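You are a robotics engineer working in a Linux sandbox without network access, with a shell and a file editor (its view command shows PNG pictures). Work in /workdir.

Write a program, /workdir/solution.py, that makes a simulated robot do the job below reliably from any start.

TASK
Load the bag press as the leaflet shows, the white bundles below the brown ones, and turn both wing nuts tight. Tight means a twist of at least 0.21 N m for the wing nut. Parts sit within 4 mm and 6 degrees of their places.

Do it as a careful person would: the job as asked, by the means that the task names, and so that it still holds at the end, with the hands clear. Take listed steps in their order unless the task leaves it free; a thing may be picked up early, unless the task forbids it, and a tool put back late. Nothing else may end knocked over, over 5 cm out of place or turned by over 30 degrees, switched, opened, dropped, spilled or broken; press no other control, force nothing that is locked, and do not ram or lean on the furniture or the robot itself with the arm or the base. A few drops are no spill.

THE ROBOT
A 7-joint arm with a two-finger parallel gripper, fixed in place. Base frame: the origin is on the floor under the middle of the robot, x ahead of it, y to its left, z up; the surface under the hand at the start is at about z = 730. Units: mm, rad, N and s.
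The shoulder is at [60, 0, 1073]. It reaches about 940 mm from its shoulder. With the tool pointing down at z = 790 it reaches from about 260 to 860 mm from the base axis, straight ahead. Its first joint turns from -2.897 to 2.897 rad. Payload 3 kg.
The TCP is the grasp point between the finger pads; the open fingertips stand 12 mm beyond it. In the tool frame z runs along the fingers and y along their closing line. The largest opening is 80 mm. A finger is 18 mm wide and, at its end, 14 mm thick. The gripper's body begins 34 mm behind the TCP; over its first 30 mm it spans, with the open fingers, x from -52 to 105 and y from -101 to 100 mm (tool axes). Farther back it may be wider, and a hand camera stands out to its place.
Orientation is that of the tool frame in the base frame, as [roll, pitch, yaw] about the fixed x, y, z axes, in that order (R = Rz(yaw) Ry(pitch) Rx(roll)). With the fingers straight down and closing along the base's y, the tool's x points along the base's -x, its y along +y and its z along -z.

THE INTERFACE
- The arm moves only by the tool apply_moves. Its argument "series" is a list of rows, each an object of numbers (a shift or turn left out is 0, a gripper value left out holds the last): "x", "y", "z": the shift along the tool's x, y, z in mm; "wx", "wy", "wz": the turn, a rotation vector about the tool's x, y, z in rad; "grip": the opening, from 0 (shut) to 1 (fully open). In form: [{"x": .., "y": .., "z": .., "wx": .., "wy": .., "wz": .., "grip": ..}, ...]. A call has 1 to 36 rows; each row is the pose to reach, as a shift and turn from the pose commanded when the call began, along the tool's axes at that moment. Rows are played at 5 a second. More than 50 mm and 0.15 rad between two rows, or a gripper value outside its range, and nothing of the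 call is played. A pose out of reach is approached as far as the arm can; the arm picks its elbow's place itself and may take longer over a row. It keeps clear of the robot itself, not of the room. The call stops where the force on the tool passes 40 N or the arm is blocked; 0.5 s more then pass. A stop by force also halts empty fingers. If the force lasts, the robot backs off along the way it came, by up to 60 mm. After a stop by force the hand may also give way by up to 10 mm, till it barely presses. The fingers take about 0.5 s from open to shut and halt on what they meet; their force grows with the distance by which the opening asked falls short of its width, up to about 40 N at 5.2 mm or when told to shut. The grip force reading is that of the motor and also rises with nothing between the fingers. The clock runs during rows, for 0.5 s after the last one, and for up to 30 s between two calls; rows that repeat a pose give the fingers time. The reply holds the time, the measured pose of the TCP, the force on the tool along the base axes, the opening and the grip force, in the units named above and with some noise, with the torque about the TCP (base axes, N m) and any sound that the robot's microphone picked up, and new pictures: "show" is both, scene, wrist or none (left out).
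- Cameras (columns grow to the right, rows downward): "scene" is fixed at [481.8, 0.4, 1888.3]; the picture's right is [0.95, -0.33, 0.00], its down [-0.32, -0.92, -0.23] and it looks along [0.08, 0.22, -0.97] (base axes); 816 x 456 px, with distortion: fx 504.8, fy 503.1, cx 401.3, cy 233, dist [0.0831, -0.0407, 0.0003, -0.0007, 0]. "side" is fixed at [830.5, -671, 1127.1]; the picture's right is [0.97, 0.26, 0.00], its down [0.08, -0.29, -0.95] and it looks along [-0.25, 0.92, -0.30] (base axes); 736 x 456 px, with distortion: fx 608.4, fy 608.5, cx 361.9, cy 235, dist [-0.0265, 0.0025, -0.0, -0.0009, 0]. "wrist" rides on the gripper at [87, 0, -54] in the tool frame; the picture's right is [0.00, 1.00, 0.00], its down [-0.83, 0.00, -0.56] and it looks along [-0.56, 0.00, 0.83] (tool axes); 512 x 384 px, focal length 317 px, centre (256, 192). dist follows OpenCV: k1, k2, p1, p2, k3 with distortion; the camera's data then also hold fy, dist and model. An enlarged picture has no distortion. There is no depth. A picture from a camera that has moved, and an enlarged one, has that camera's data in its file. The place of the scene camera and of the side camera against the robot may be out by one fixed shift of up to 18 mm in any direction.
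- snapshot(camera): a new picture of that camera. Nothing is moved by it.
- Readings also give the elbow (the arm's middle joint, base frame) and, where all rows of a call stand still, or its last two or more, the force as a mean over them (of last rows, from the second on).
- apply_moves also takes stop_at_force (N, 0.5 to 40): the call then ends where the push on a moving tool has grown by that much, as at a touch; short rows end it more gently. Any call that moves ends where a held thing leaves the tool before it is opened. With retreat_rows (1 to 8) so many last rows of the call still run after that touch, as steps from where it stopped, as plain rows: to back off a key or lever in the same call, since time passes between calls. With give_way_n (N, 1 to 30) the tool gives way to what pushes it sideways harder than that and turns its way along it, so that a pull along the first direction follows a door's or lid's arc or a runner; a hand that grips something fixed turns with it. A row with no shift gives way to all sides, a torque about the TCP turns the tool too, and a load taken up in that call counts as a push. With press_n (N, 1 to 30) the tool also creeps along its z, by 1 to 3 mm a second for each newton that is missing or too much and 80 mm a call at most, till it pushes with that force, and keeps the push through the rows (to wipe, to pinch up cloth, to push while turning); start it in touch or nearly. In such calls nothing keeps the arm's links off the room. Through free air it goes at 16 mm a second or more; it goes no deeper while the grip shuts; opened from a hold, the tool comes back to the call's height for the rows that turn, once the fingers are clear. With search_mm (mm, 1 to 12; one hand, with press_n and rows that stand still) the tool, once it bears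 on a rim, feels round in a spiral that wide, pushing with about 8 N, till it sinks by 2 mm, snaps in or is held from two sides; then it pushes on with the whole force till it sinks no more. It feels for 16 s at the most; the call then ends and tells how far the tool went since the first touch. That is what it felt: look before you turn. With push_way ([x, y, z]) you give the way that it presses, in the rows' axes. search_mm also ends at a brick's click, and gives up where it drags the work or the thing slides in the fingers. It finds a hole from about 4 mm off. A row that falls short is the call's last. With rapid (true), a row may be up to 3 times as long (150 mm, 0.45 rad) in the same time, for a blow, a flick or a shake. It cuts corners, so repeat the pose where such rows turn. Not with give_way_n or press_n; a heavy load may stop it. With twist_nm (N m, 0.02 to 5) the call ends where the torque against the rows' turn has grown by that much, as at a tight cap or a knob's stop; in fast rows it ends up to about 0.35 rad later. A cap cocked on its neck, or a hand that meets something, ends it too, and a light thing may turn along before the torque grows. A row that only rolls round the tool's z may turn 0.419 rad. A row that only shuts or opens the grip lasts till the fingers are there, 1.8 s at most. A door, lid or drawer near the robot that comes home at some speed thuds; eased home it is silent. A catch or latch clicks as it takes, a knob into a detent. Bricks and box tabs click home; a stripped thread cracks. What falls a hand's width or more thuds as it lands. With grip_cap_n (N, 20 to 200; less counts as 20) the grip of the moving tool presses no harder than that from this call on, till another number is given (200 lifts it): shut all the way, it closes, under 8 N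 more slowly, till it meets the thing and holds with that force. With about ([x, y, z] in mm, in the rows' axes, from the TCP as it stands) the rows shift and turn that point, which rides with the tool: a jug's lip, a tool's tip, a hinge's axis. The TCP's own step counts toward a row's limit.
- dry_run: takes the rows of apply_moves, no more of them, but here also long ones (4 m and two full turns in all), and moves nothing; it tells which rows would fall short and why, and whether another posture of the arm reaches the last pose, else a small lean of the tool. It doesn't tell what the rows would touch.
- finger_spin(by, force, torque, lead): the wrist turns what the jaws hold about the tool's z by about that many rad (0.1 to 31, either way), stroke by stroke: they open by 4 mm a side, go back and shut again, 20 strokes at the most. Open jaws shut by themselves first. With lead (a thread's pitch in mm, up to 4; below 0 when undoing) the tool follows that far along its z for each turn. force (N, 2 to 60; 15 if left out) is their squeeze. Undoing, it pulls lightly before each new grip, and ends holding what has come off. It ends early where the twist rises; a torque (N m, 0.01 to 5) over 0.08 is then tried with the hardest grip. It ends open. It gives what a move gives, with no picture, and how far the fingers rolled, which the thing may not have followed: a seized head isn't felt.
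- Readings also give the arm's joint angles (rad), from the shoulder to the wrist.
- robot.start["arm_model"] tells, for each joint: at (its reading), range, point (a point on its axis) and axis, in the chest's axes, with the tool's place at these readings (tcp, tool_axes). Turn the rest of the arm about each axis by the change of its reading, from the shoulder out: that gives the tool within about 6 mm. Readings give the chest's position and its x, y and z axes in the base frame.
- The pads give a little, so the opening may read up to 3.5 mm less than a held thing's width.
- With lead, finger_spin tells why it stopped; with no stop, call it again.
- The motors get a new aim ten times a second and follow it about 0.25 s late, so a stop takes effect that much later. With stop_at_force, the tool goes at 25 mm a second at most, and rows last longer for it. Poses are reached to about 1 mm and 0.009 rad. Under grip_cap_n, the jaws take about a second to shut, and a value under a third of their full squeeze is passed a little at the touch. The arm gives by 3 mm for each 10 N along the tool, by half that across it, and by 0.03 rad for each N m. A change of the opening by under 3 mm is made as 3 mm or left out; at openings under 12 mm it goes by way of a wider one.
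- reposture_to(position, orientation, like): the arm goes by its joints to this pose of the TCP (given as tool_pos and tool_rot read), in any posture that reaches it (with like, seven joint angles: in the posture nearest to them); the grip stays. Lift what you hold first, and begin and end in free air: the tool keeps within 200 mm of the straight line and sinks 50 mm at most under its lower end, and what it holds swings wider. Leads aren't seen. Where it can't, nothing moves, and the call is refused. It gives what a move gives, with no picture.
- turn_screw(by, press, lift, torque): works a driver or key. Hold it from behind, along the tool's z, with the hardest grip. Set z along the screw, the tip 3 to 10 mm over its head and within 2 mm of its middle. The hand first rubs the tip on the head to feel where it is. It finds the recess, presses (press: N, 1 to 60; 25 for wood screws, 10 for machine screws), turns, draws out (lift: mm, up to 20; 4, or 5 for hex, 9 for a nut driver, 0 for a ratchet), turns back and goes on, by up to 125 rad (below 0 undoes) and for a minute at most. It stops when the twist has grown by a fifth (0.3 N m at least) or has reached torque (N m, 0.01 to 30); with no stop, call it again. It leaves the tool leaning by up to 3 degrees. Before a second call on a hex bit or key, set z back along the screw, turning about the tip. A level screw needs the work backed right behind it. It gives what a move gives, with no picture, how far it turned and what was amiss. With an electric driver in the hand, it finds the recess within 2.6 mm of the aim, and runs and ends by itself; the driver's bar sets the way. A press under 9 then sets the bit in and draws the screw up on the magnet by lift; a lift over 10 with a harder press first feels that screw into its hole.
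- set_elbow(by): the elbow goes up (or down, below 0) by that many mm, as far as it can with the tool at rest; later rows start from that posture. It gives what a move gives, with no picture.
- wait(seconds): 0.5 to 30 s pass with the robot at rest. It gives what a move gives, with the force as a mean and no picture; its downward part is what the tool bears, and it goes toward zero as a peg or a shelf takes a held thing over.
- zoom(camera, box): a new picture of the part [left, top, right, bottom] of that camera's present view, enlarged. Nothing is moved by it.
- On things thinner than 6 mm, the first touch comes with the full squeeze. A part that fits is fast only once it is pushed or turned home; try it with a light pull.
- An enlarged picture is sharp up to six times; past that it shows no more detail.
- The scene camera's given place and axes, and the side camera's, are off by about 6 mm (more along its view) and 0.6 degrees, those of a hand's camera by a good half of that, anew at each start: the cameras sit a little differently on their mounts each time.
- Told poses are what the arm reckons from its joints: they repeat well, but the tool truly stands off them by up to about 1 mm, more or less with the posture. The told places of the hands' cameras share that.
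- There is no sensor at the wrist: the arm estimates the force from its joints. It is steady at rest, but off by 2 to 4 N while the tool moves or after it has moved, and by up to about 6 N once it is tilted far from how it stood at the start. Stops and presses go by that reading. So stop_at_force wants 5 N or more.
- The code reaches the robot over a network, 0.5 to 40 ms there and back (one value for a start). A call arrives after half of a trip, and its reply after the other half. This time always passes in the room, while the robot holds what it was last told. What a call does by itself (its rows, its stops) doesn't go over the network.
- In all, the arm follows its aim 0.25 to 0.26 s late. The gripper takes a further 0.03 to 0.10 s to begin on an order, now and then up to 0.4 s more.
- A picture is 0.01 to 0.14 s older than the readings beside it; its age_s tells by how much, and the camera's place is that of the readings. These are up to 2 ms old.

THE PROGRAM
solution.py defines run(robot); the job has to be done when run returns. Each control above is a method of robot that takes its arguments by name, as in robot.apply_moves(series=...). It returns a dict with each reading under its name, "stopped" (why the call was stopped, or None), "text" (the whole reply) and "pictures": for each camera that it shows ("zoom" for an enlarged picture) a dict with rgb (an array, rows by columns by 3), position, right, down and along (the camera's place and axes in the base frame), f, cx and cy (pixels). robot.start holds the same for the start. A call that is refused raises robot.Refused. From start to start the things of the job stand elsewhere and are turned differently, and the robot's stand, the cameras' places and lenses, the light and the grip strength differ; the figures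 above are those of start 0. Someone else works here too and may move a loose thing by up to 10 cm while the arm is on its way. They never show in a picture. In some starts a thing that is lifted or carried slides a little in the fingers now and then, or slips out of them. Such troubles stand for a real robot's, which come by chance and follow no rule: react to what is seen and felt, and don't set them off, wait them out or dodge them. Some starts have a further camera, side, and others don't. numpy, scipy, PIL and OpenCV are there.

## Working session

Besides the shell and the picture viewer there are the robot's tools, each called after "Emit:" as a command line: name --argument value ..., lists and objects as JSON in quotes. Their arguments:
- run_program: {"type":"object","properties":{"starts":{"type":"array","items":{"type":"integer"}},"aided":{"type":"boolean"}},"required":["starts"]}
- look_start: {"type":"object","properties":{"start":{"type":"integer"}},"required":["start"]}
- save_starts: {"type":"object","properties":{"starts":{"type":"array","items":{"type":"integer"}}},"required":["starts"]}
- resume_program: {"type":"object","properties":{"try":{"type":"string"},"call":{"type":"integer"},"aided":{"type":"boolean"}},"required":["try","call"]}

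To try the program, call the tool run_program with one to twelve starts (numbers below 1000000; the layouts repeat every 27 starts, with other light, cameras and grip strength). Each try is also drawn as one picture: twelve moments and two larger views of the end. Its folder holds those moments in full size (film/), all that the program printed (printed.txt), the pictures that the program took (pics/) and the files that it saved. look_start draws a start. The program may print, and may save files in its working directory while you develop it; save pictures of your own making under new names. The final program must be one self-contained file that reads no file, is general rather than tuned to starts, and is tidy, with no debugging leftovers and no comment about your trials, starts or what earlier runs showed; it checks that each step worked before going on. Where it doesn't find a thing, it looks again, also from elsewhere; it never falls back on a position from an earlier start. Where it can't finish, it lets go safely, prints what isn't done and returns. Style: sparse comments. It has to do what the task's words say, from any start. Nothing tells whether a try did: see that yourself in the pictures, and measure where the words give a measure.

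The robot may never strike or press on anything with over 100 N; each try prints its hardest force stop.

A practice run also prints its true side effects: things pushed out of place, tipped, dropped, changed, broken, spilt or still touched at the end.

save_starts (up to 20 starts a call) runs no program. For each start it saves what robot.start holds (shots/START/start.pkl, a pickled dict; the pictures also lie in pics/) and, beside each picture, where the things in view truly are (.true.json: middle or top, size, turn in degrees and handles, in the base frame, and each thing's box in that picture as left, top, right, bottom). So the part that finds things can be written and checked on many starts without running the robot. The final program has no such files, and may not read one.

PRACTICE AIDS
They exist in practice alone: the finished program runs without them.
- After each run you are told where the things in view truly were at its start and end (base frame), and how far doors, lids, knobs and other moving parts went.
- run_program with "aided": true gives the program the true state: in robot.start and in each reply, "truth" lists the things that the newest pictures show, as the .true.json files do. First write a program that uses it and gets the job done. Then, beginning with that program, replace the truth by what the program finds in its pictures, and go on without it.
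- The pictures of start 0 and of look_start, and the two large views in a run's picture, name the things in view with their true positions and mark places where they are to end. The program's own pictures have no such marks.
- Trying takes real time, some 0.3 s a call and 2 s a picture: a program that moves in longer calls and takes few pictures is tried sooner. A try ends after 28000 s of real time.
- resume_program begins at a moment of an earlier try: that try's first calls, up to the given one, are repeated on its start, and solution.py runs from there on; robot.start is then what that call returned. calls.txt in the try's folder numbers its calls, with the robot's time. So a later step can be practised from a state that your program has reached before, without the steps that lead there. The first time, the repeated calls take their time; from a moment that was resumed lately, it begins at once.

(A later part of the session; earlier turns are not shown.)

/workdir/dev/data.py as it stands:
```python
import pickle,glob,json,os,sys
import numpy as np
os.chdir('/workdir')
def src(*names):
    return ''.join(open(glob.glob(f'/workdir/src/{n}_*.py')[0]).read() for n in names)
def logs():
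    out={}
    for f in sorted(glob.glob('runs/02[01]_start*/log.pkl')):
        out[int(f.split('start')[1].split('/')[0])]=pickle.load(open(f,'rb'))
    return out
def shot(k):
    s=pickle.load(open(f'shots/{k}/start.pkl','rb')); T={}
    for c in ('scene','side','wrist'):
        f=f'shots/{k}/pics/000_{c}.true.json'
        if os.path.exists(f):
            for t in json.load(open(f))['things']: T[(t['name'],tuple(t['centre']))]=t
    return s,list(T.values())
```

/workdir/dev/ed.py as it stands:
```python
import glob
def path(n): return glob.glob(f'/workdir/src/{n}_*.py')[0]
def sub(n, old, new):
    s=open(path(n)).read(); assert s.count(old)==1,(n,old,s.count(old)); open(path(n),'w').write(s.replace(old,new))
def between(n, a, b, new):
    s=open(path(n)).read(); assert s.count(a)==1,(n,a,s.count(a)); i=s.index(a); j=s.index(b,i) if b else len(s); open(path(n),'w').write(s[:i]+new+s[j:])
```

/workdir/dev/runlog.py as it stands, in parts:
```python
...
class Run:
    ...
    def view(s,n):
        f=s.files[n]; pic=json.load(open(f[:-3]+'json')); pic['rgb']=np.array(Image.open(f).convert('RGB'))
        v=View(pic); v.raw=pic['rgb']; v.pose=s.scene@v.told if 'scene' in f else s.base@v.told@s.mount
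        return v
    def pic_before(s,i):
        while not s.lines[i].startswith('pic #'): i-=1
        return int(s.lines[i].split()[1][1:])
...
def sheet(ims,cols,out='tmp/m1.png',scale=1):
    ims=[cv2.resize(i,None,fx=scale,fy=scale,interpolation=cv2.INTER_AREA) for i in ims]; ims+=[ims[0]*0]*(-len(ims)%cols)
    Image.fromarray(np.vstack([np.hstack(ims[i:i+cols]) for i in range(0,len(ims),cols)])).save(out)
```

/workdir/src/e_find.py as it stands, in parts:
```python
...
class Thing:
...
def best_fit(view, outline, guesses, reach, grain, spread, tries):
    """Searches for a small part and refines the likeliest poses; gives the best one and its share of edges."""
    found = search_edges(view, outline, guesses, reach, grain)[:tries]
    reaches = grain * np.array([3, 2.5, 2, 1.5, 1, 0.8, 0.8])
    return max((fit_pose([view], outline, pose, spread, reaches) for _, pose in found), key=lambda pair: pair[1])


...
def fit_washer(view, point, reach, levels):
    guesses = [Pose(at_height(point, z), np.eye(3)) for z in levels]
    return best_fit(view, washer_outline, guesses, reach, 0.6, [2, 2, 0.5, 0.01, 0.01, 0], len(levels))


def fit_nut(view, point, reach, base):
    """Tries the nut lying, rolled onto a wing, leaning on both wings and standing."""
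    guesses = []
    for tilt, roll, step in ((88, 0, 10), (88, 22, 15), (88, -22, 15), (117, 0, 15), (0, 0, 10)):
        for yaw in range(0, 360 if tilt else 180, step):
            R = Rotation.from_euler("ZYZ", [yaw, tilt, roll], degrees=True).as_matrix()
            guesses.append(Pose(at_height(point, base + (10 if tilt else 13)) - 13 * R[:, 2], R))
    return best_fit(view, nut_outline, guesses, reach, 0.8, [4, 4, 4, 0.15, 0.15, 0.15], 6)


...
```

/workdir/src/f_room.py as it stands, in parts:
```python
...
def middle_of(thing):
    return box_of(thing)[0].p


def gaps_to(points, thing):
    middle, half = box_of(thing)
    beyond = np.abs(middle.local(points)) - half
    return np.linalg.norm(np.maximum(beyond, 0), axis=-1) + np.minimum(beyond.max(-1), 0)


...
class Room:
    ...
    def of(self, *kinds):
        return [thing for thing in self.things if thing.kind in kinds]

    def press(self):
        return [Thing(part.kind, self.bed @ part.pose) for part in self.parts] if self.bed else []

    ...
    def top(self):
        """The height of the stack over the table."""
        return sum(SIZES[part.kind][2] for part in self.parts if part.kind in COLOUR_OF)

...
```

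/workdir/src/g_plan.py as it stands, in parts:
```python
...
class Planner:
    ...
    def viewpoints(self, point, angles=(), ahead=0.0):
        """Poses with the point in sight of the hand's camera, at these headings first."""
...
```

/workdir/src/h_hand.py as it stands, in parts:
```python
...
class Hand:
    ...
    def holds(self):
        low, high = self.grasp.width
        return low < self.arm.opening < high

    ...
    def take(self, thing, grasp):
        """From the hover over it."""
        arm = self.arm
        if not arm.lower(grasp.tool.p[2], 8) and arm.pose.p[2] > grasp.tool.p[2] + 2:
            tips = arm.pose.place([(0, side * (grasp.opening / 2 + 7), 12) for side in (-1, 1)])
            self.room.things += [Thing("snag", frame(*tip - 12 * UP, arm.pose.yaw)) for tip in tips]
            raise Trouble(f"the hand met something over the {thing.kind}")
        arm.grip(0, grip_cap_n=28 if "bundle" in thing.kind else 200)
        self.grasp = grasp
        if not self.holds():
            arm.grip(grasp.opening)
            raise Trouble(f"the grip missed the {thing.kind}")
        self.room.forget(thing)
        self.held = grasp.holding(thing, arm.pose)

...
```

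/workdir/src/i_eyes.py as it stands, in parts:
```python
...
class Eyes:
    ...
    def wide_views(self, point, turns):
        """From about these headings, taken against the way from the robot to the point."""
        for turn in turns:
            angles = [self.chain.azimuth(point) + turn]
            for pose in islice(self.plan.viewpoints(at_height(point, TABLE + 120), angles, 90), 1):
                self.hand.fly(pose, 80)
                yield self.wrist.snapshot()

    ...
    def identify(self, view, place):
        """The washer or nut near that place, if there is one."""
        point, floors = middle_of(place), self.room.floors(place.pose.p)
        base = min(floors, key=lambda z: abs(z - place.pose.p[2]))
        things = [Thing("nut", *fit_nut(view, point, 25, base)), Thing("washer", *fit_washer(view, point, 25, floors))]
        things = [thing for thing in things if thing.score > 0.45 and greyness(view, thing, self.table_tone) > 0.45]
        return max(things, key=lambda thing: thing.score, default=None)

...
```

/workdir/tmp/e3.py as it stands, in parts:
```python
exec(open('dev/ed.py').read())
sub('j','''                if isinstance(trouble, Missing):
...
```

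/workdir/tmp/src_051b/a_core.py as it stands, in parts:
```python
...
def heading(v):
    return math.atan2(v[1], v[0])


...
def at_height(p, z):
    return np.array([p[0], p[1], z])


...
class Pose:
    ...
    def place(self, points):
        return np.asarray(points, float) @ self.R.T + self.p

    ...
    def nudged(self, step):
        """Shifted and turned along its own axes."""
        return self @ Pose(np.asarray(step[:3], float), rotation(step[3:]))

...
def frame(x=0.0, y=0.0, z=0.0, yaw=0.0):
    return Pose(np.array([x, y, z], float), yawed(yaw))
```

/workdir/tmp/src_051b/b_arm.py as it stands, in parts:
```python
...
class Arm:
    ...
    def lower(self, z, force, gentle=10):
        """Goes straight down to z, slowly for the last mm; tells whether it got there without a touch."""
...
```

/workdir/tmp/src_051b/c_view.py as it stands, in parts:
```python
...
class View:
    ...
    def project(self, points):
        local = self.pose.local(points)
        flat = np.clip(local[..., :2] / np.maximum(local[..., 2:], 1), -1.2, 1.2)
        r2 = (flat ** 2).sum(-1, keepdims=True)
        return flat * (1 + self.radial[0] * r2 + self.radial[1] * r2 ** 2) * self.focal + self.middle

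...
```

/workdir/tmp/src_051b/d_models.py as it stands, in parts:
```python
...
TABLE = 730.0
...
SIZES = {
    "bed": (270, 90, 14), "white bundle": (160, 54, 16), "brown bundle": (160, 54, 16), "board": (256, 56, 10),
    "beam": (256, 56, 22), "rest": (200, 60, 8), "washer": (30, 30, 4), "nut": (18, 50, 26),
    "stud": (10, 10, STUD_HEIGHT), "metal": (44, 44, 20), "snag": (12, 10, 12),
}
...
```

Emit:
run_program --starts '[1095,1084,1087,1088,1090,1099,1107,1082]' --aided true

```text
start 1095: the program ran to its end; ended at 1746 s after 1169 calls; force stops 0; side effects: none; picture: runs/052_start1095/film.png
truly, at the start (base frame, mm): press bed middle [309.0, 385.0, 801.0], turned -136.0 degrees; white bag bundle middle [149.0, 473.0, 738.0], turned 41.0 degrees; press board middle [600.0, 257.0, 735.0], turned 57.0 degrees; white bag bundle middle [378.0, 177.0, 738.0], turned -71.0 degrees; press board middle [653.0, 114.0, 735.0], turned 28.0 degrees; brown bag bundle middle [215.0, 428.0, 738.0], turned 46.0 degrees; press board middle [732.0, 19.0, 735.0], turned 40.0 degrees; brown bag bundle middle [48.0, 570.0, 738.0], turned -23.0 degrees; press beam middle [363.0, 662.0, 741.0], turned 132.0 degrees; washer middle [258.0, 587.0, 748.0], turned -43.0 degrees; washer middle [298.0, 550.0, 748.0], turned -43.0 degrees; wing nut middle [154.0, 637.0, 739.0], turned -86.0 degrees; wing nut middle [97.0, 714.0, 739.0], turned -74.0 degrees
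truly, at the end (base frame, mm): press bed middle [335.0, 360.0, 801.0], turned -153.0 degrees; white bag bundle middle [336.0, 360.0, 778.0], turned 27.0 degrees; press board middle [336.0, 359.0, 765.0], turned 27.0 degrees; white bag bundle middle [336.0, 359.0, 752.0], turned 27.0 degrees; press board middle [334.0, 359.0, 791.0], turned 27.0 degrees; brown bag bundle middle [335.0, 361.0, 830.0], turned 27.0 degrees; press board middle [335.0, 360.0, 817.0], turned 27.0 degrees; brown bag bundle middle [335.0, 360.0, 804.0], turned -153.0 degrees; press beam middle [334.0, 360.0, 849.0], turned 26.0 degrees; washer middle [318.0, 413.0, 740.0], turned 32.0 degrees; washer middle [239.0, 312.0, 862.0], turned -75.0 degrees; wing nut middle [154.0, 637.0, 739.0], turned -86.0 degrees; wing nut middle [97.0, 714.0, 739.0], turned -74.0 degrees
Stopped at washer 2: no washer is to be found within reach. Not done: washer 2, wing nut 1, wing nut 2.
calls 1168 troubles: hold_over row 6: the held thing left the tool | check the board isn't where it was | hold_over the brown bundle slipped out | put_washer dropped on purpose | put_washer dropped on purpose | take the hand met something over the washer | take the hand met something over the washer | put_washer dropped on purpose | put_washer no washer is to be found within reach | put_washer no washer is to be found within reach | put_washer no washer is to be found within reach | put_washer no washer is to be fou

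start 1084: the program ran to its end; ended at 1445 s after 990 calls; force stops 1, the hardest at 124 N; side effects: none; picture: runs/052_start1084/film.png
truly, at the start (base frame, mm): press bed middle [371.0, 371.0, 801.0], turned -45.0 degrees; white bag bundle middle [96.0, 529.0, 738.0], turned 51.0 degrees; press board middle [464.0, 191.0, 735.0], turned 45.0 degrees; white bag bundle middle [326.0, 237.0, 738.0], turned -79.0 degrees; press board middle [595.0, 179.0, 735.0], turned 40.0 degrees; brown bag bundle middle [184.0, 453.0, 738.0], turned 48.0 degrees; press board middle [638.0, 69.0, 735.0], turned -135.0 degrees; brown bag bundle middle [-49.0, 607.0, 738.0], turned -24.0 degrees; press beam middle [446.0, 575.0, 741.0], turned 128.0 degrees; washer middle [209.0, 631.0, 748.0], turned -49.0 degrees; washer middle [245.0, 589.0, 748.0], turned -49.0 degrees; wing nut middle [294.0, 745.0, 739.0], turned -12.0 degrees; wing nut middle [374.0, 507.0, 739.0], turned 158.0 degrees; washer rest middle [196.0, 646.0, 738.0], turned -49.0 degrees
truly, at the end (base frame, mm): press bed middle [342.0, 347.0, 801.0], turned -27.0 degrees; white bag bundle middle [343.0, 347.0, 778.0], turned -27.0 degrees; press board middle [343.0, 347.0, 765.0], turned -28.0 degrees; white bag bundle middle [343.0, 348.0, 752.0], turned -28.0 degrees; press board middle [343.0, 347.0, 791.0], turned 152.0 degrees; brown bag bundle middle [342.0, 347.0, 804.0], turned -27.0 degrees; press board middle [344.0, 347.0, 817.0], turned -27.0 degrees; brown bag bundle middle [342.0, 348.0, 830.0], turned -29.0 degrees; press beam middle [343.0, 347.0, 849.0], turned 154.0 degrees; washer middle [372.0, 463.0, 732.0], turned -71.0 degrees; washer middle [408.0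, 452.0, 732.0], turned 109.0 degrees; wing nut middle [294.0, 745.0, 739.0], turned -12.0 degrees; wing nut middle [374.0, 507.0, 739.0], turned 158.0 degrees
Stopped at washer 1: no washer is to be found within reach. Not done: washer 1, washer 2, wing nut 1, wing nut 2.
calls 989 troubles: put_washer dropped on purpose | put_washer dropped on purpose | take the hand met something over the washer | take the hand met something over the washer | take the hand met something over the washer | take the hand met something over the washer | take the hand met something over the washer | take the hand met something over the washer | take the grip missed the washer | put_washer no washer is to be found within reach | put_washer no washer is to be found within reach

start 1087: the program ran to its end; ended at 1676 s after 1108 calls; force stops 0; side effects: none; picture: runs/052_start1087/film.png
truly, at the start (base frame, mm): press bed middle [543.0, -52.0, 801.0], turned -83.0 degrees; white bag bundle middle [459.0, 240.0, 738.0], turned 1.0 degrees; press board middle [511.0, -251.0, 735.0], turned 2.0 degrees; white bag bundle middle [403.0, -46.0, 738.0], turned 96.0 degrees; press board middle [486.0, -334.0, 735.0], turned 1.0 degrees; brown bag bundle middle [486.0, 163.0, 738.0], turned -3.0 degrees; press board middle [602.0, -463.0, 735.0], turned 174.0 degrees; brown bag bundle middle [428.0, 320.0, 738.0], turned 4.0 degrees; press beam middle [665.0, -13.0, 741.0], turned 87.0 degrees; washer middle [637.0, 238.0, 748.0], turned -95.0 degrees; washer middle [632.0, 183.0, 748.0], turned -95.0 degrees; wing nut middle [548.0, 391.0, 739.0], turned -92.0 degrees; wing nut middle [389.0, 408.0, 739.0], turned 41.0 degrees
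truly, at the end (base frame, mm): press bed middle [507.0, -55.0, 801.0], turned -74.0 degrees; white bag bundle middle [507.0, -56.0, 778.0], turned -74.0 degrees; press board middle [507.0, -56.0, 817.0], turned 107.0 degrees; white bag bundle middle [507.0, -54.0, 752.0], turned 106.0 degrees; press board middle [507.0, -55.0, 765.0], turned 106.0 degrees; brown bag bundle middle [507.0, -55.0, 830.0], turned -74.0 degrees; press board middle [506.0, -56.0, 791.0], turned -74.0 degrees; brown bag bundle middle [507.0, -55.0, 804.0], turned -73.0 degrees; press beam middle [507.0, -56.0, 849.0], turned 107.0 degrees; washer middle [538.0, -159.0, 862.0], turned 151.0 degrees; washer middle [560.0, 41.0, 732.0], turned -58.0 degrees; wing nut middle [548.0, 391.0, 739.0], turned -92.0 degrees; wing nut middle [389.0, 408.0, 739.0], turned 41.0 degrees
Stopped at washer 2: no washer is to be found within reach. Not done: washer 2, wing nut 1, wing nut 2.
calls 1107 troubles: lay_slab the white bundle doesn't go down | set_down something is in the way where the white bundle was  | pull_down the fingers found nothing to press on | put_washer dropped on purpose | put_washer dropped on purpose | put_washer dropped on purpose | put_washer the washer doesn't go down | put_washer dropped on purpose | put_washer dropped on purpose | put_washer dropped on purpose | put_washer no washer is to be found within reach | put_washer no washer is to be found within reach | put_washe

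start 1088: the program ran to its end; ended at 1580 s after 1073 calls; force stops 0; side effects: none; picture: runs/052_start1088/film.png
truly, at the start (base frame, mm): press bed middle [402.0, 346.0, 801.0], turned -53.0 degrees; white bag bundle middle [137.0, 477.0, 738.0], turned 57.0 degrees; press board middle [529.0, 165.0, 735.0], turned 41.0 degrees; white bag bundle middle [292.0, 284.0, 738.0], turned -36.0 degrees; press board middle [686.0, 162.0, 735.0], turned 45.0 degrees; brown bag bundle middle [215.0, 428.0, 738.0], turned 46.0 degrees; press board middle [682.0, 33.0, 735.0], turned 53.0 degrees; brown bag bundle middle [62.0, 680.0, 738.0], turned -86.0 degrees; press beam middle [527.0, 454.0, 741.0], turned -34.0 degrees; washer middle [272.0, 583.0, 748.0], turned -45.0 degrees; washer middle [311.0, 545.0, 748.0], turned -45.0 degrees; wing nut middle [382.0, 543.0, 739.0], turned 132.0 degrees; wing nut middle [342.0, 729.0, 739.0], turned -107.0 degrees; washer rest middle [258.0, 598.0, 738.0], turned -45.0 degrees
truly, at the end (base frame, mm): press bed middle [374.0, 326.0, 801.0], turned -44.0 degrees; white bag bundle middle [374.0, 326.0, 778.0], turned -44.0 degrees; press board middle [374.0, 326.0, 765.0], turned 136.0 degrees; white bag bundle middle [374.0, 324.0, 752.0], turned -44.0 degrees; press board middle [374.0, 326.0, 817.0], turned 135.0 degrees; brown bag bundle middle [374.0, 325.0, 804.0], turned -44.0 degrees; press board middle [374.0, 326.0, 791.0], turned 135.0 degrees; brown bag bundle middle [373.0, 326.0, 830.0], turned 135.0 degrees; press beam middle [375.0, 325.0, 849.0], turned -44.0 degrees; washer middle [452.0, 250.0, 862.0], turned -42.0 degrees; washer middle [383.0, 405.0, 732.0], turned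 111.0 degrees; wing nut middle [382.0, 543.0, 739.0], turned 132.0 degrees; wing nut middle [342.0, 729.0, 739.0], turned -107.0 degrees
Stopped at washer 2: no washer is to be found within reach. Not done: washer 2, wing nut 1, wing nut 2.
calls 1072 troubles: put_washer dropped on purpose | put_washer dropped on purpose | put_washer dropped on purpose | put_washer dropped on purpose | put_washer dropped on purpose | put_washer dropped on purpose | put_washer no washer is to be found within reach | put_washer no washer is to be found within reach | put_washer no washer is to be found within reach

start 1090: the program ran to its end; ended at 1429 s after 958 calls; force stops 0; side effects: none; picture: runs/052_start1090/film.png
truly, at the start (base frame, mm): press bed middle [488.0, 410.0, 801.0], turned -49.0 degrees; white bag bundle middle [269.0, 600.0, 738.0], turned 44.0 degrees; press board middle [659.0, 289.0, 735.0], turned 42.0 degrees; white bag bundle middle [375.0, 355.0, 738.0], turned 136.0 degrees; press board middle [675.0, 194.0, 735.0], turned 45.0 degrees; brown bag bundle middle [257.0, 478.0, 738.0], turned 47.0 degrees; press board middle [769.0, 23.0, 735.0], turned -77.0 degrees; brown bag bundle middle [98.0, 640.0, 738.0], turned -95.0 degrees; press beam middle [567.0, 496.0, 741.0], turned -47.0 degrees; washer middle [401.0, 690.0, 748.0], turned -51.0 degrees; washer middle [435.0, 647.0, 748.0], turned -51.0 degrees; wing nut middle [232.0, 701.0, 739.0], turned 175.0 degrees; wing nut middle [581.0, 600.0, 739.0], turned 67.0 degrees
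truly, at the end (base frame, mm): press bed middle [479.0, 406.0, 801.0], turned -45.0 degrees; white bag bundle middle [481.0, 405.0, 778.0], turned -45.0 degrees; press board middle [480.0, 406.0, 791.0], turned 135.0 degrees; white bag bundle middle [481.0, 405.0, 752.0], turned 135.0 degrees; press board middle [480.0, 405.0, 765.0], turned 135.0 degrees; brown bag bundle middle [480.0, 406.0, 804.0], turned -44.0 degrees; press board middle [480.0, 405.0, 817.0], turned -45.0 degrees; brown bag bundle middle [480.0, 405.0, 830.0], turned 135.0 degrees; press beam middle [480.0, 405.0, 849.0], turned -44.0 degrees; washer middle [546.0, 401.0, 746.0], turned -76.0 degrees; washer middle [557.0, 329.0, 862.0], turned -58.0 degrees; wing nut middle [232.0, 701.0, 739.0], turned 175.0 degrees; wing nut middle [581.0, 600.0, 739.0], turned 67.0 degrees
Stopped at washer 2: no washer is to be found within reach. Not done: washer 2, wing nut 1, wing nut 2.
calls 957 troubles: put_washer dropped on purpose | put_washer dropped on purpose | put_washer dropped on purpose | put_washer no washer is to be found within reach | put_washer no washer is to be found within reach | put_washer no washer is to be found within reach | put_washer no washer is to be found within reach

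start 1099: the program ran to its end; ended at 1597 s after 1101 calls; force stops 0; side effects: none; picture: runs/052_start1099/film.png
truly, at the start (base frame, mm): press bed middle [426.0, 294.0, 801.0], turned -30.0 degrees; white bag bundle middle [167.0, 477.0, 738.0], turned 40.0 degrees; press board middle [602.0, 190.0, 735.0], turned 51.0 degrees; white bag bundle middle [311.0, 209.0, 738.0], turned -54.0 degrees; press board middle [683.0, 117.0, 735.0], turned 42.0 degrees; brown bag bundle middle [224.0, 391.0, 738.0], turned 62.0 degrees; press board middle [700.0, -17.0, 735.0], turned -145.0 degrees; brown bag bundle middle [107.0, 610.0, 738.0], turned -40.0 degrees; press beam middle [520.0, 423.0, 741.0], turned 119.0 degrees; washer middle [299.0, 562.0, 748.0], turned -50.0 degrees; washer middle [334.0, 520.0, 748.0], turned -50.0 degrees; wing nut middle [48.0, 506.0, 739.0], turned 148.0 degrees; wing nut middle [406.0, 603.0, 739.0], turned 77.0 degrees; washer rest middle [286.0, 578.0, 738.0], turned -50.0 degrees; leaflet middle [611.0, 634.0, 863.0], turned -42.0 degrees
truly, at the end (base frame, mm): press bed middle [406.0, 264.0, 801.0], turned -31.0 degrees; white bag bundle middle [406.0, 264.0, 778.0], turned -31.0 degrees; press board middle [405.0, 264.0, 817.0], turned 149.0 degrees; white bag bundle middle [406.0, 264.0, 752.0], turned -31.0 degrees; press board middle [405.0, 264.0, 765.0], turned 149.0 degrees; brown bag bundle middle [407.0, 263.0, 830.0], turned -31.0 degrees; press board middle [405.0, 264.0, 791.0], turned -31.0 degrees; brown bag bundle middle [406.0, 264.0, 804.0], turned -31.0 degrees; press beam middle [407.0, 263.0, 849.0], turned 150.0 degrees; washer middle [364.0, 352.0, 740.0],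 turned 5.0 degrees; washer middle [498.0, 209.0, 862.0], turned -81.0 degrees; wing nut middle [48.0, 506.0, 739.0], turned 148.0 degrees; wing nut middle [406.0, 603.0, 739.0], turned 77.0 degrees
Stopped at washer 2: no washer is to be found within reach. Not done: washer 2, wing nut 1, wing nut 2.
calls 1100 troubles: put_washer dropped on purpose | put_washer dropped on purpose | put_washer dropped on purpose | take the hand met something over the washer | put_washer dropped on purpose | put_washer no washer is to be found within reach | put_washer no washer is to be found within reach | put_washer no washer is to be found within reach | put_washer no washer is to be found within reach

start 1107: the program ran to its end; ended at 1421 s after 946 calls; force stops 0; side effects: none; picture: runs/052_start1107/film.png
truly, at the start (base frame, mm): press bed middle [448.0, 343.0, 801.0], turned -42.0 degrees; white bag bundle middle [210.0, 414.0, 738.0], turned -60.0 degrees; press board middle [599.0, 179.0, 735.0], turned 45.0 degrees; white bag bundle middle [403.0, 207.0, 738.0], turned 147.0 degrees; press board middle [676.0, 137.0, 735.0], turned 46.0 degrees; brown bag bundle middle [490.0, 693.0, 738.0], turned 166.0 degrees; press board middle [841.0, 8.0, 735.0], turned -173.0 degrees; brown bag bundle middle [120.0, 546.0, 738.0], turned 57.0 degrees; press beam middle [679.0, 422.0, 741.0], turned -56.0 degrees; washer middle [316.0, 605.0, 748.0], turned -40.0 degrees; washer middle [359.0, 570.0, 748.0], turned -40.0 degrees; wing nut middle [453.0, 500.0, 739.0], turned 19.0 degrees; wing nut middle [375.0, 798.0, 739.0], turned 161.0 degrees
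truly, at the end (base frame, mm): 
Stopped at washer 1: the grip missed the washer. Not done: washer 1, washer 2, wing nut 1, wing nut 2.
calls 945 troubles: put_washer dropped on purpose | put_washer dropped on purpose | put_washer no washer is to be found within reach | put_washer no washer is to be found within reach | put_washer dropped on purpose | take the hand met something over the washer | take the hand met something over the washer | take the hand met something over the washer | take the hand met something over the washer | take the grip missed the washer

start 1082: the program ran to its end; ended at 1968 s after 1330 calls; force stops 0; side effects: none; picture: runs/052_start1082/film.png
truly, at the start (base frame, mm): press bed middle [459.0, 467.0, 801.0], turned -43.0 degrees; white bag bundle middle [134.0, 604.0, 738.0], turned 39.0 degrees; press board middle [597.0, 320.0, 735.0], turned 39.0 degrees; white bag bundle middle [333.0, 388.0, 738.0], turned -41.0 degrees; press board middle [637.0, 232.0, 735.0], turned 43.0 degrees; brown bag bundle middle [243.0, 579.0, 738.0], turned 54.0 degrees; press board middle [780.0, 109.0, 735.0], turned -107.0 degrees; brown bag bundle middle [26.0, 708.0, 738.0], turned -172.0 degrees; press beam middle [515.0, 577.0, 741.0], turned -51.0 degrees; washer middle [306.0, 725.0, 748.0], turned -43.0 degrees; washer middle [346.0, 688.0, 748.0], turned -43.0 degrees; wing nut middle [154.0, 756.0, 739.0], turned 161.0 degrees; wing nut middle [413.0, 768.0, 739.0], turned -152.0 degrees
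truly, at the end (base frame, mm): press bed middle [436.0, 441.0, 801.0], turned -51.0 degrees; white bag bundle middle [436.0, 441.0, 778.0], turned -51.0 degrees; press board middle [436.0, 441.0, 817.0], turned 129.0 degrees; white bag bundle middle [436.0, 441.0, 752.0], turned -51.0 degrees; press board middle [437.0, 441.0, 765.0], turned 129.0 degrees; brown bag bundle middle [436.0, 441.0, 804.0], turned -51.0 degrees; press board middle [436.0, 441.0, 791.0], turned -51.0 degrees; brown bag bundle middle [436.0, 441.0, 830.0], turned 129.0 degrees; press beam middle [436.0, 442.0, 849.0], turned -52.0 degrees; washer middle [437.0, 557.0, 732.0], turned -27.0 degrees; washer middle [504.0, 357.0, 862.0], turned -94.0 degrees; wing nut middle [154.0, 756.0, 739.0], turned 161.0 degrees; wing nut middle [413.0, 768.0, 739.0], turned -152.0 degrees
Stopped at washer 2: no washer is to be found within reach. Not done: washer 2, wing nut 1, wing nut 2.
calls 1329 troubles: put_washer dropped on purpose | put_washer dropped on purpose | take the grip missed the washer | take the grip missed the washer | take the grip missed the washer | take the hand met something over the washer | take the hand met something over the washer | take the hand met something over the washer | put_washer dropped on purpose | hold_over the washer slipped out | put_washer dropped on purpose | put_washer no washer is to be found within reach | put_washer no washer is to be found within rea
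```

```bash
cd /workdir && for r in 1095 1084 1087 1088 1090 1099 1107 1082; do echo == $r; grep -h DROP runs/052_start$r/log.txt | cut -c1-140; done; echo; grep -n -B14 -A6 'passed its limit' <(dev/lg 052_start1084 . 210)
```

```text
== 1095
  DROP washer 2 7 [19.9, 92.8, 195.0] -> [30 103 2 tilt 0] [108 126 18 tilt 0]
  DROP washer 1 7 [48.4, 85.0, 195.0] -> [28 104 2 tilt 0] [57 95 2 tilt 0]
  DROP washer 3 5 [-86.9, 26.0, 194.9] -> [9 55 10 tilt 34] [15 142 2 tilt 0]
== 1084
  DROP washer 5 10 [17.3, -53.5, 195.0] -> 
  DROP washer 6 12 [40.9, -65.4, 195.0] -> [55 -69 2 tilt 0] [29 -82 2 tilt 180]
== 1087
  DROP washer 5 10 [9.5, -71.1, 195.1] -> [275 -130 18 tilt 0] [14 -74 2 tilt 0]
  DROP washer 8 11 [-51.9, -42.2, 195.0] -> 
  DROP washer 2 4 [-81.5, -20.3, 195.1] -> 
  DROP washer 7 10 [67.7, -54.2, 195.1] -> 
  DROP washer 0 3 [69.2, -56.1, 194.8] -> [-109 0 132 tilt 180] [47 -87 2 tilt 180]
  DROP washer 1 3 [89.5, -26.6, 195.1] -> [-109 0 132 tilt 180] [77 -78 2 tilt 0]
== 1088
  DROP washer 7 9 [-77.5, -14.5, 195.0] -> [268 -40 18 tilt 0] [-51 -27 132 tilt 0]
  DROP washer 6 11 [14.4, -45.1, 195.1] -> 
  DROP washer 0 4 [-23.0, -63.9, 194.9] -> [9 -84 2 tilt 180] [-52 -27 132 tilt 0]
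  DROP washer 1 4 [29.5, -19.9, 195.0] -> [-108 -0 132 tilt 180] [0 -74 2 tilt 0]
  DROP washer 0 4 [31.1, -67.6, 195.2] -> [-107 -1 132 tilt 180] [20 -79 2 tilt 0]
  DROP washer 1 4 [63.0, -43.4, 195.1] -> [-109 -0 132 tilt 180] [49 -63 2 tilt 0]
== 1090
  DROP washer 7 9 [-78.9, -19.7, 194.9] -> 
  DROP washer 5 11 [43.5, -80.1, 195.0] -> 
  DROP washer 2 5 [-56.4, -36.4, 195.0] -> 
== 1099
  DROP washer 5 9 [-23.0, -68.1, 195.1] -> [245 -167 18 tilt 0] [-8 -79 2 tilt 0]
  DROP washer 5 11 [29.7, -104.5, 195.0] -> [28 -106 2 tilt 0] [-8 -79 2 tilt 0]
  DROP washer 0 5 [-5.3, -115.8, 194.9] -> [17 -134 2 tilt 0] [-9 -115 2 tilt 0]
  DROP washer 2 4 [88.5, -35.1, 195.0] -> [81 -54 10 tilt 144] [-107 -0 132 tilt 0]
== 1107
  DROP washer 7 11 [-20.2, -53.1, 195.0] -> [-10 -63 2 tilt 0] [216 -111 18 tilt 0]
  DROP washer 7 9 [-78.6, -20.9, 195.0] -> [-10 -63 2 tilt 0] [-82 -54 10 tilt 35]
  DROP washer 1 4 [-54.9, -39.7, 195.0] -> [-39 -75 2 tilt 180] [-67 -85 2 tilt 0]
== 1082
  DROP washer 5 10 [15.7, -54.2, 195.1] -> [288 -84 18 tilt 0] [25 -78 2 tilt 0]
  DROP washer 7 11 [-13.9, -45.1, 194.9] -> [-0 -88 4 tilt 171] [25 -78 2 tilt 0]
  DROP washer 0 5 [3.8, -87.3, 195.0] -> [8 -125 2 tilt 180] [27 -106 4 tilt 8]
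  DROP washer 1 5 [52.8, -76.5, 194.9] -> [90 -74 2 tilt 180] [-107 -1 132 tilt 0]

618-= identify . metal<539.0 -39.2 730.0 0.0>0.11
619-= read_scene . leaflet<599.0 564.8 730.0 -45.3>0.97 rest<197.3 644.8 730.0 131.7>0.81 metal<539.0 -39.2 730.0 0.0>0.10 metal<665.0 86.8 730.0 0.0>0.08 metal<393.0 452.8 730.0 0.0>0.64 metal<377.0 502.8 730.0 0.
620-> measure_metal metal<393.0 452.8 730.0 0.0>0.64 #708
621-. fit_nut [<373.1 484.6 746.2 104.1/65.0/177.1> 0.29]
622-. fit_washer [<381.6 460.5 729.9 -0.0/0.0/-0.1> 0.87]
623-. greyness 1.00
624-= identify . metal<393.0 452.8 730.0 0.0>0.64 -> washer<381.6 460.5 729.9 -0.0/0.0/-0.1>0.87
625-< measure_metal washer<381.7 460.5 730.0 -0.0>0.90
626-> pick washer<381.7 460.5 730.0 -0.0>0.90 G<379.9 455.6 743.7 h70.0/-8.0>40 #716
627-= settle <379.9 455.6 775.7 h70.0/-8.0> <380.0 455.9 775.9 h70.0/-8.0>
628-> check washer<381.7 460.5 730.0 -0.0>0.90 #720
629-fit <-0.5 -0.1 -0.4 0.0/-0.1/-0.0> 0.92
630-> take washer<381.7 460.5 730.0 -0.0>0.90 G<379.9 455.6 743.7 h70.0/-8.0>40 #721
631-= lower 743.66 8 -> True <380.5 456.5 747.3 h69.8/-7.8> F [-1.7, 0.8, 8.5] T 0.17 op 39.80 
632:STOP #723 stopped in row 1: the force on the tool passed its limit at 124 N (the readings are from after the stop); the commanded pose is now the measured one
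633-= grip 0 -> 0.00 <380.0 455.6 747.7 h69.8/-7.7> F [-0.2, 2.2, 2.0] T 0.09 op 0.00 1: the force on the tool passe
634-= grip 40 -> 40.00 <379.9 455.6 747.9 h69.8/-7.7> F [-0.5, 1.7, 1.1] T 0.15 op 40.00 
635-!! take the grip missed the washer
636-> recover #724
637-= grip 80 -> 80.10 <378.7 455.5 928.7 h69.8/-7.7> F [0.0, 1.5, 0.3] T -0.03 op 80.10 
638-. fit_washer [<438.7 299.0 860.1 -0.0/0.0/-0.0> 0.17]
```

```bash
cd /workdir && dev/lg 052_start1084 'DROP|shift|< measure_metal washer|> take|= lower|= grip 0|find_studs|!!|STOP' 190 | awk '/DROP/{p=1} p' | head -90
```

```text
DROP washer 5 10 [17.3, -53.5, 195.0] -> 
!! put_washer dropped on purpose
< measure_metal washer<209.6 631.1 746.0 0.0>0.87
> take washer<209.6 631.1 746.0 0.0>0.87 G<209.6 631.1 756.0 h41.2/0.0>40 #320
= lower 756.00 8 -> True <210.2 630.6 755.8 h41.1/0.1> F [0.6, 0.7, 1.1] T 0.17 op 39.80 
= grip 0 -> 29.10 <210.2 630.6 755.8 h41.6/0.1> F [0.9, 1.0, 1.6] T 0.11 op 29.10 
DROP washer 6 12 [40.9, -65.4, 195.0] -> [55 -69 2 tilt 0] [29 -82 2 tilt 180]
!! put_washer dropped on purpose
< measure_metal washer<409.3 450.2 730.0 -0.0>0.75
> shift_press <108.0 0.0 134.0 h180.0/0.0> <364.0 363.9 730.0 140.9> #366
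= lower 864.05 8 -> True <294.4 448.6 864.6 h-44.9/0.0> F [1.5, -0.4, 2.6] T 0.12 op 70.00 
= grip 0 -> 56.00 <294.4 448.6 864.6 h-44.9/0.0> F [1.4, -0.5, 2.6] T 0.11 op 56.00 
= shift <280.2 432.1 864.0 h-39.1/0.0> True <280.8 434.4 865.0 h-39.1/0.2> F [4.1, 7.7, 0.0] T 0.02 op 56.00 
= find_studs <362.9 366.7 730.0 139.6>
> take washer<409.3 450.2 730.0 -0.0>0.75 G<407.0 447.4 744.2 h50.0/-15.0>40 #389
= lower 744.20 8 -> False <407.0 448.8 748.2 h50.3/-15.2> F [-1.8, 0.0, 0.8] T 0.09 op 40.00 8: the force on the tool chang
!! take the hand met something over the washer
< measure_metal washer<409.0 450.5 730.0 0.0>0.86
> shift_press <108.0 0.0 134.0 h180.0/0.0> <356.5 358.2 730.0 145.4> #403
= lower 864.05 8 -> True <280.8 436.5 864.4 h-40.2/0.1> F [1.0, -0.2, 2.7] T 0.17 op 70.00 
= grip 0 -> 56.00 <280.8 436.5 864.1 h-40.7/0.1> F [0.5, -0.1, 2.6] T 0.12 op 56.00 
= shift <267.6 419.6 864.0 h-34.6/0.0> True <267.9 422.7 865.8 h-35.0/-0.3> F [2.9, 9.4, 1.0] T -0.13 op 56.00 
= find_studs <355.2 361.1 730.0 144.1>
> shift_press <108.0 0.0 134.0 h180.0/0.0> <349.3 352.1 730.0 149.8> #416
= lower 864.05 8 -> True <268.1 424.5 863.6 h-35.8/-0.2> F [0.8, 1.4, 2.3] T 0.07 op 70.00 
= grip 0 -> 56.00 <268.1 424.5 863.6 h-35.7/-0.2> F [0.8, 1.5, 2.5] T 0.08 op 56.00 
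= shift <255.9 406.4 864.0 h-30.2/0.0> True <256.6 409.7 864.8 h-30.7/0.1> F [2.4, 9.5, 1.2] T -0.44 op 56.00 
= find_studs <348.8 354.9 730.0 148.4>
> shift_press <108.0 0.0 134.0 h180.0/0.0> <343.6 345.4 730.0 154.1> #433
= lower 864.05 8 -> True <256.4 411.8 864.0 h-31.5/-0.1> F [0.0, 0.0, 2.0] T 0.11 op 70.00 
= grip 0 -> 56.00 <256.4 411.9 864.1 h-31.4/-0.1> F [0.2, 0.1, 2.0] T 0.10 op 56.00 
= shift <246.4 392.6 864.0 h-25.9/0.0> True <245.6 396.0 865.5 h-26.2/-0.2> F [-1.0, 11.3, 0.1] T -0.25 op 56.00 
= find_studs <342.7 347.7 730.0 152.8>
< measure_metal washer<381.7 460.5 730.0 0.0>0.89
> take washer<381.7 460.5 730.0 0.0>0.89 G<379.9 455.5 743.7 h70.0/-8.0>40 #484
= lower 743.66 8 -> False <381.1 455.7 747.5 h69.8/-7.7> F [1.0, 0.3, 3.9] T 0.09 op 39.80 7: the force on the tool chang
!! take the hand met something over the washer
< measure_metal washer<381.8 460.4 730.0 0.0>0.86
< measure_metal washer<381.7 460.5 730.0 -0.0>0.87
> take washer<381.7 460.5 730.0 -0.0>0.87 G<379.9 455.6 743.7 h70.0/-8.0>40 #530
= lower 743.66 8 -> False <380.3 455.9 747.7 h69.8/-7.9> F [0.7, 0.5, 2.4] T 0.03 op 39.80 8: the force on the tool chang
!! take the hand met something over the washer
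< measure_metal washer<381.7 460.3 730.0 0.0>0.84
< measure_metal washer<381.7 460.5 730.0 0.0>0.88
> take washer<381.7 460.5 730.0 0.0>0.88 G<379.9 455.6 743.7 h70.0/-8.0>40 #579
= lower 743.66 8 -> False <380.1 456.2 747.8 h70.2/-7.8> F [0.0, 1.4, 3.1] T 0.04 op 39.80 7: the force on the tool chang
!! take the hand met something over the washer
< measure_metal washer<381.9 460.5 730.0 -0.0>0.89
< measure_metal washer<381.5 460.4 730.0 0.0>0.87
> take washer<381.5 460.4 730.0 0.0>0.87 G<379.7 455.4 743.7 h70.0/-8.0>40 #628
= lower 743.66 8 -> False <380.3 456.5 747.7 h69.8/-8.0> F [-0.8, 1.5, 2.3] T 0.16 op 39.80 8: the force on the tool chang
!! take the hand met something over the washer
< measure_metal washer<381.8 460.5 730.0 -0.0>0.90
< measure_metal washer<381.6 460.5 730.0 0.0>0.89
> take washer<381.6 460.5 730.0 0.0>0.89 G<379.8 455.5 743.7 h70.0/-8.0>40 #677
= lower 743.66 8 -> False <380.9 456.0 747.6 h69.9/-7.9> F [0.1, -0.1, 2.7] T 0.10 op 39.80 8: the force on the tool chang
!! take the hand met something over the washer
< measure_metal washer<381.9 460.5 730.0 -0.0>0.89
< measure_metal washer<381.7 460.5 730.0 -0.0>0.90
> take washer<381.7 460.5 730.0 -0.0>0.90 G<379.9 455.6 743.7 h70.0/-8.0>40 #721
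= lower 743.66 8 -> True <380.5 456.5 747.3 h69.8/-7.8> F [-1.7, 0.8, 8.5] T 0.17 op 39.80 
STOP #723 stopped in row 1: the force on the tool passed its limit at 124 N (the readings are from after the stop); the commanded pose is now the measured one
= grip 0 -> 0.00 <380.0 455.6 747.7 h69.8/-7.7> F [-0.2, 2.2, 2.0] T 0.09 op 0.00 1: the force on the tool passe
!! take the grip missed the washer
< measure_metal washer<372.8 463.8 730.0 0.0>0.94
< measure_metal washer<408.3 452.7 730.0 0.0>0.93
< measure_metal washer<372.7 464.0 730.0 0.0>0.93
< measure_metal washer<408.0 452.9 730.0 0.0>0.95
!! put_washer no washer is to be found within reach
< measure_metal washer<372.7 463.9 730.0 -0.0>0.90
< measure_metal washer<408.2 452.9 730.0 -0.0>0.94
< measure_metal washer<372.7 463.9 730.0 -0.0>0.88
< measure_metal washer<408.1 452.8 730.0 -0.0>0.87
!! put_washer no washer is to be found within reach
```

```bash
cd /workdir && cat > tmp/t22.py <<'E'
exec(open('dev/runlog.py').read())
ims=[]
for name,pt in (('052_start1095',(318,413,740)),('052_start1099',(364,352,740)),('052_start1090',(546,401,746))):
    r=Run(name); last=[i for i,l in enumerate(r.lines) if l.startswith('DROP')][-1]; k=0
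    end=[i for i,l in enumerate(r.lines) if 'no washer' in l and i>last][0]
    for i in range(last,end):
        l=r.lines[i]
        if l.startswith(('= look_around','= read_scene')):
            v=r.view(r.pic_before(i)); px=v.project(np.array(pt,float))
            ms=[(float(x),float(y),s) for x,y,s in re.findall(r'metal<([\d.-]+) ([\d.-]+)[^>]*>([\d.]+)',l)]
            near=[m for m in ms if math.hypot(m[0]-pt[0],m[1]-pt[1])<30]
            if v.holds(px,30):
                print(name,r.pic_before(i),l[:36],near)
                if k<6:
                    x,y=px.astype(int); ims.append(cv2.resize(v.raw[y-30:y+30,x-30:x+30],(200,200),interpolation=cv2.INTER_CUBIC)); k+=1
        if l.startswith('= identify'):
            m=re.findall(r'<([\d.-]+) ([\d.-]+)',l)[0]
            if math.hypot(float(m[0])-pt[0],float(m[1])-pt[1])<30:
                print('   ',r.pic_before(i),r.lines[i-2][:70],r.lines[i-1][:70],l[:150])
                if k<6: ims.append(cv2.resize(r.view(r.pic_before(i)).raw,(200,200))); k+=1
    ims+=[np.zeros((200,200,3),np.uint8)]*(6-k)
sheet(ims,6)
E
python3 tmp/t22.py
```

```text
052_start1095 679 = read_scene . -> None leaflet<607.4 [(317.4, 416.4, '0.26')]
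    684 . fit_washer [<319.7 416.3 730.0 -0.0/0.0/-0.0> 0.24] . greyness 1.00 = identify . metal<317.4 416.4 730.0 0.0/0.0/0.0>0.26 -> nut<335.2 402.2 740.3 37.1/66.5/-78.1>0.48
052_start1095 744 = read_scene . -> None leaflet<607.4 [(315.4, 416.4, '0.26')]
    763 . fit_washer [<319.8 416.5 730.0 -0.0/0.0/-0.0> 0.24] . greyness 1.00 = identify . metal<315.4 416.4 730.0 0.0/0.0/0.0>0.26 -> nut<317.0 392.5 738.2 37.1/68.1/-78.5>0.46
052_start1095 786 = look_around [420.8, 172.9, 730.0]  []
    794 . fit_washer [<319.5 416.1 730.0 -0.0/0.0/-0.0> 0.25] . greyness 1.00 = identify . metal<317.8 417.7 730.0 0.0/0.0/0.0>0.28 -> nut<321.7 394.1 738.9 -163.2/67.0/79.7>0.48
052_start1095 798 = look_around [132.2, 393.5, 730.0]  [(313.5, 416.0, '0.27')]
052_start1095 817 = read_scene . -> None leaflet<607.4 [(317.4, 416.4, '0.25')]
052_start1099 657 = read_scene . -> None leaflet<538.6 [(368.6, 355.5, '0.17')]
    676 . fit_washer [<363.3 354.1 730.0 0.0/0.0/0.0> 0.22] . greyness 0.83 = identify . metal<368.6 355.5 730.0 0.0/0.0/0.0>0.17 -> nut<347.9 345.2 739.1 135.0/67.4/73.9>0.49
052_start1099 716 = look_around [378.3, 242.5, 730.0]  []
052_start1099 721 = look_around [233.6, 360.5, 730.0]  []
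052_start1099 737 = read_scene . -> None leaflet<538.6 [(370.6, 355.5, '0.18')]
    750 . fit_washer [<363.6 354.0 730.0 -0.0/0.0/-0.0> 0.24] . greyness 0.79 = identify . metal<370.6 355.5 730.0 0.0/0.0/0.0>0.18 -> nut<351.2 343.4 740.1 -10.6/71.9/-69.7>0.48
052_start1090 481 = read_scene . -> None leaflet<726.4 []
052_start1090 520 = look_around [442.6, 117.0, 730.0]  []
052_start1090 536 = look_around [347.8, 277.9, 730.0]  []
052_start1090 542 = look_around [506.0, 430.8, 730.0]  []
052_start1090 568 = read_scene . -> None leaflet<726.4 []
```

View /workdir/tmp/m1.png

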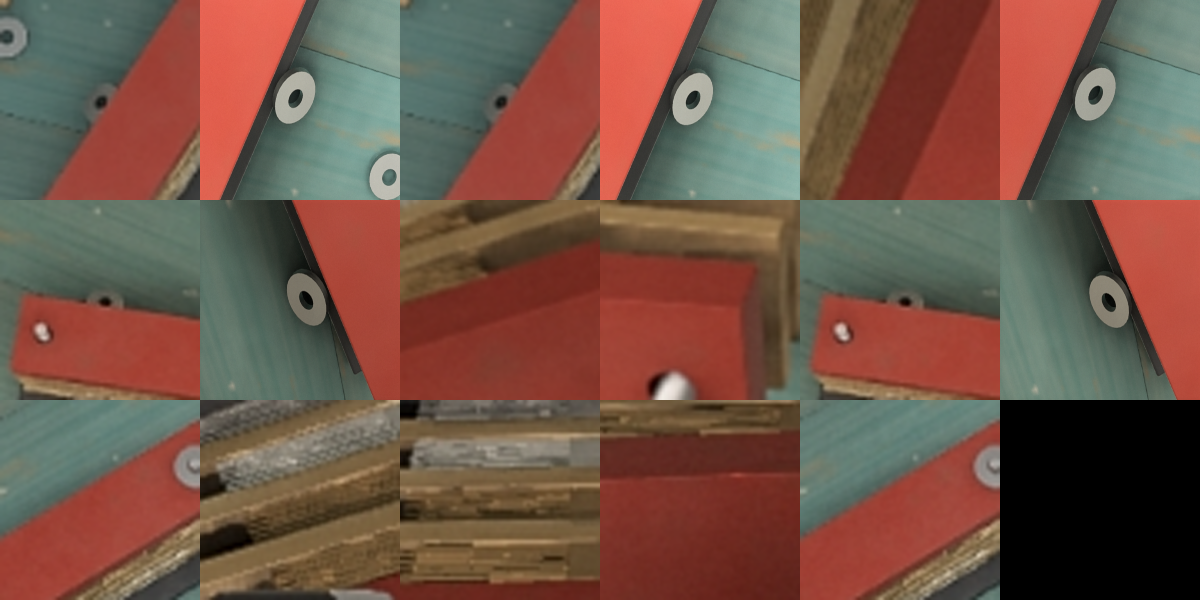

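```bash
cd /workdir && cat > tmp/t23.py <<'E'
import glob,re,collections,numpy as np
d=collections.defaultdict(list)
for f in glob.glob('runs/04[5-9]*/log.txt')+glob.glob('runs/05[01]*/log.txt'):
    L=[l.strip() for l in open(f)]
    for i,l in enumerate(L):
        if l.startswith('> take'):
            kind=l[7:].split('<')[0]
            n=next(x for x in L[i:] if x.startswith('= lower'))
            m=re.match(r'= lower ([\d.]+) 8 -> (\w+) <[\d.-]+ [\d.-]+ ([\d.]+).*F \[.*, ([\d.-]+)\]',n)
            d[kind,m[2]].append((float(m[3])-float(m[1]),float(m[4])))
for k,v in sorted(d.items()):
    v=np.array(v); print(k,len(v),np.percentile(v[:,0],[0,5,50,95,99,100]).round(1),np.percentile(v[:,1],[50,95,100]).round(1))
c=collections.Counter(); n=0
for f in glob.glob('runs/04[5-9]*/log.txt')+glob.glob('runs/05[01]*/log.txt'):
    L=[l.strip() for l in open(f)]; n+=1; held=None
    for l in L:
        if l.startswith('> take'): held=l[7:].split('<')[0]
        if l.startswith('!!') and ('slipped' in l or 'left the tool' in l): c[held,l.split()[1]]+=1
print(n,c)
E
python3 tmp/t23.py
```

```text
('beam', 'True') 77 [-0.6 -0.5  0.1  0.5  0.8  0.8] [1.  3.  4.2]
('board', 'False') 2 [8.5 8.5 8.6 8.7 8.7 8.7] [-0.4 -0.3 -0.3]
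('board', 'True') 186 [-0.9 -0.5  0.   0.6  0.8  0.8] [0.9 2.9 3.5]
('brown bundle', 'True') 121 [-0.9 -0.5  0.   0.6  0.9  0.9] [0.9 2.7 3.2]
('nut', 'True') 351 [-1.1 -0.5  0.1  0.7  0.9  1.1] [0.8 3.1 4.7]
('washer', 'True') 117 [-0.8 -0.5  0.   0.6  0.8  0.9] [1.  2.7 3.3]
('white bundle', 'False') 2 [36.4 36.5 37.3 38.2 38.2 38.3] [0.6 1.8 1.9]
('white bundle', 'True') 134 [-0.6 -0.4  0.1  0.5  0.7  0.7] [1.  2.9 4. ]
72 Counter({('nut', 'set_down'): 8, ('nut', 'hold_over'): 8, ('board', 'hold_over'): 7, ('brown bundle', 'hold_over'): 5, ('washer', 'hold_over'): 5, ('beam', 'hold_over'): 4, ('white bundle', 'hold_over'): 2, ('white bundle', 'set_down'): 1, ('white bundle', 'move_slab'): 1, ('board', 'set_down'): 1})
```

```bash
cd /workdir && cat > tmp/e4.py <<'E'
exec(open('dev/ed.py').read())
sub('h','''        if not arm.lower(grasp.tool.p[2], 8) and arm.pose.p[2] > grasp.tool.p[2] + 2:
''','''        arm.lower(grasp.tool.p[2], 8)
        if arm.pose.p[2] > grasp.tool.p[2] + 1.8:
''')
sub('e','''def fit_nut(view''','''def fit_leaning_washer(view, point, reach, prop):
    local = prop.pose.local(point)[:2]
    side = np.sign(local) * np.eye(2)[np.argmax(np.abs(local) - np.array(SIZES[prop.kind][:2]) / 2)]
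    guesses = [frame(*point[:2], TABLE + 15 * math.sin(tilt), prop.pose.yaw + heading(side)).nudged([0, 0, 0, 0, tilt, 0])
               for tilt in np.radians(range(15, 76, 10))]
    return best_fit(view, washer_outline, guesses, reach, 0.6, [2, 2, 0.5, 0.03, 0.06, 0], 3)


def fit_nut(view''')
between('i','''        point, floors = middle_of(place), self.room.floors''','''        things = [thing for thing in things if thing.score > 0.45''','''        room, point = self.room, middle_of(place)
        floors = room.floors(place.pose.p)
        base = min(floors, key=lambda z: abs(z - place.pose.p[2]))
        things = [Thing("nut", *fit_nut(view, point, 25, base)), Thing("washer", *fit_washer(view, point, 25, floors))]
        for prop in room.press()[:1] + room.of("rest"):
            if gaps_to(point, prop) < 30:
                pose, share = fit_leaning_washer(view, point, 25, prop)
                things.append(Thing("washer", pose, share - 0.15))
''')
sub('i','''self.plan.viewpoints(at_height(point, TABLE + 120), angles, 90)''','''self.plan.viewpoints(at_height(point, TABLE + max(120, self.room.top() + 3)), angles, 90)''')
E
python3 tmp/e4.py; grep -n 'def wide_views' -A8 src/i_eyes.py
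```

```text
65:    def wide_views(self, point, turns):
66-        """From about these headings, taken against the way from the robot to the point."""
67-        for turn in turns:
68-            angles = [self.chain.azimuth(point) + turn]
69-            for pose in islice(self.plan.viewpoints(at_height(point, TABLE + max(120, self.room.top() + 3)), angles, 90), 1):
70-                self.hand.fly(pose, 80)
71-                yield self.wrist.snapshot()
72-
73-    def look_around(self, point, turn=pi):
```

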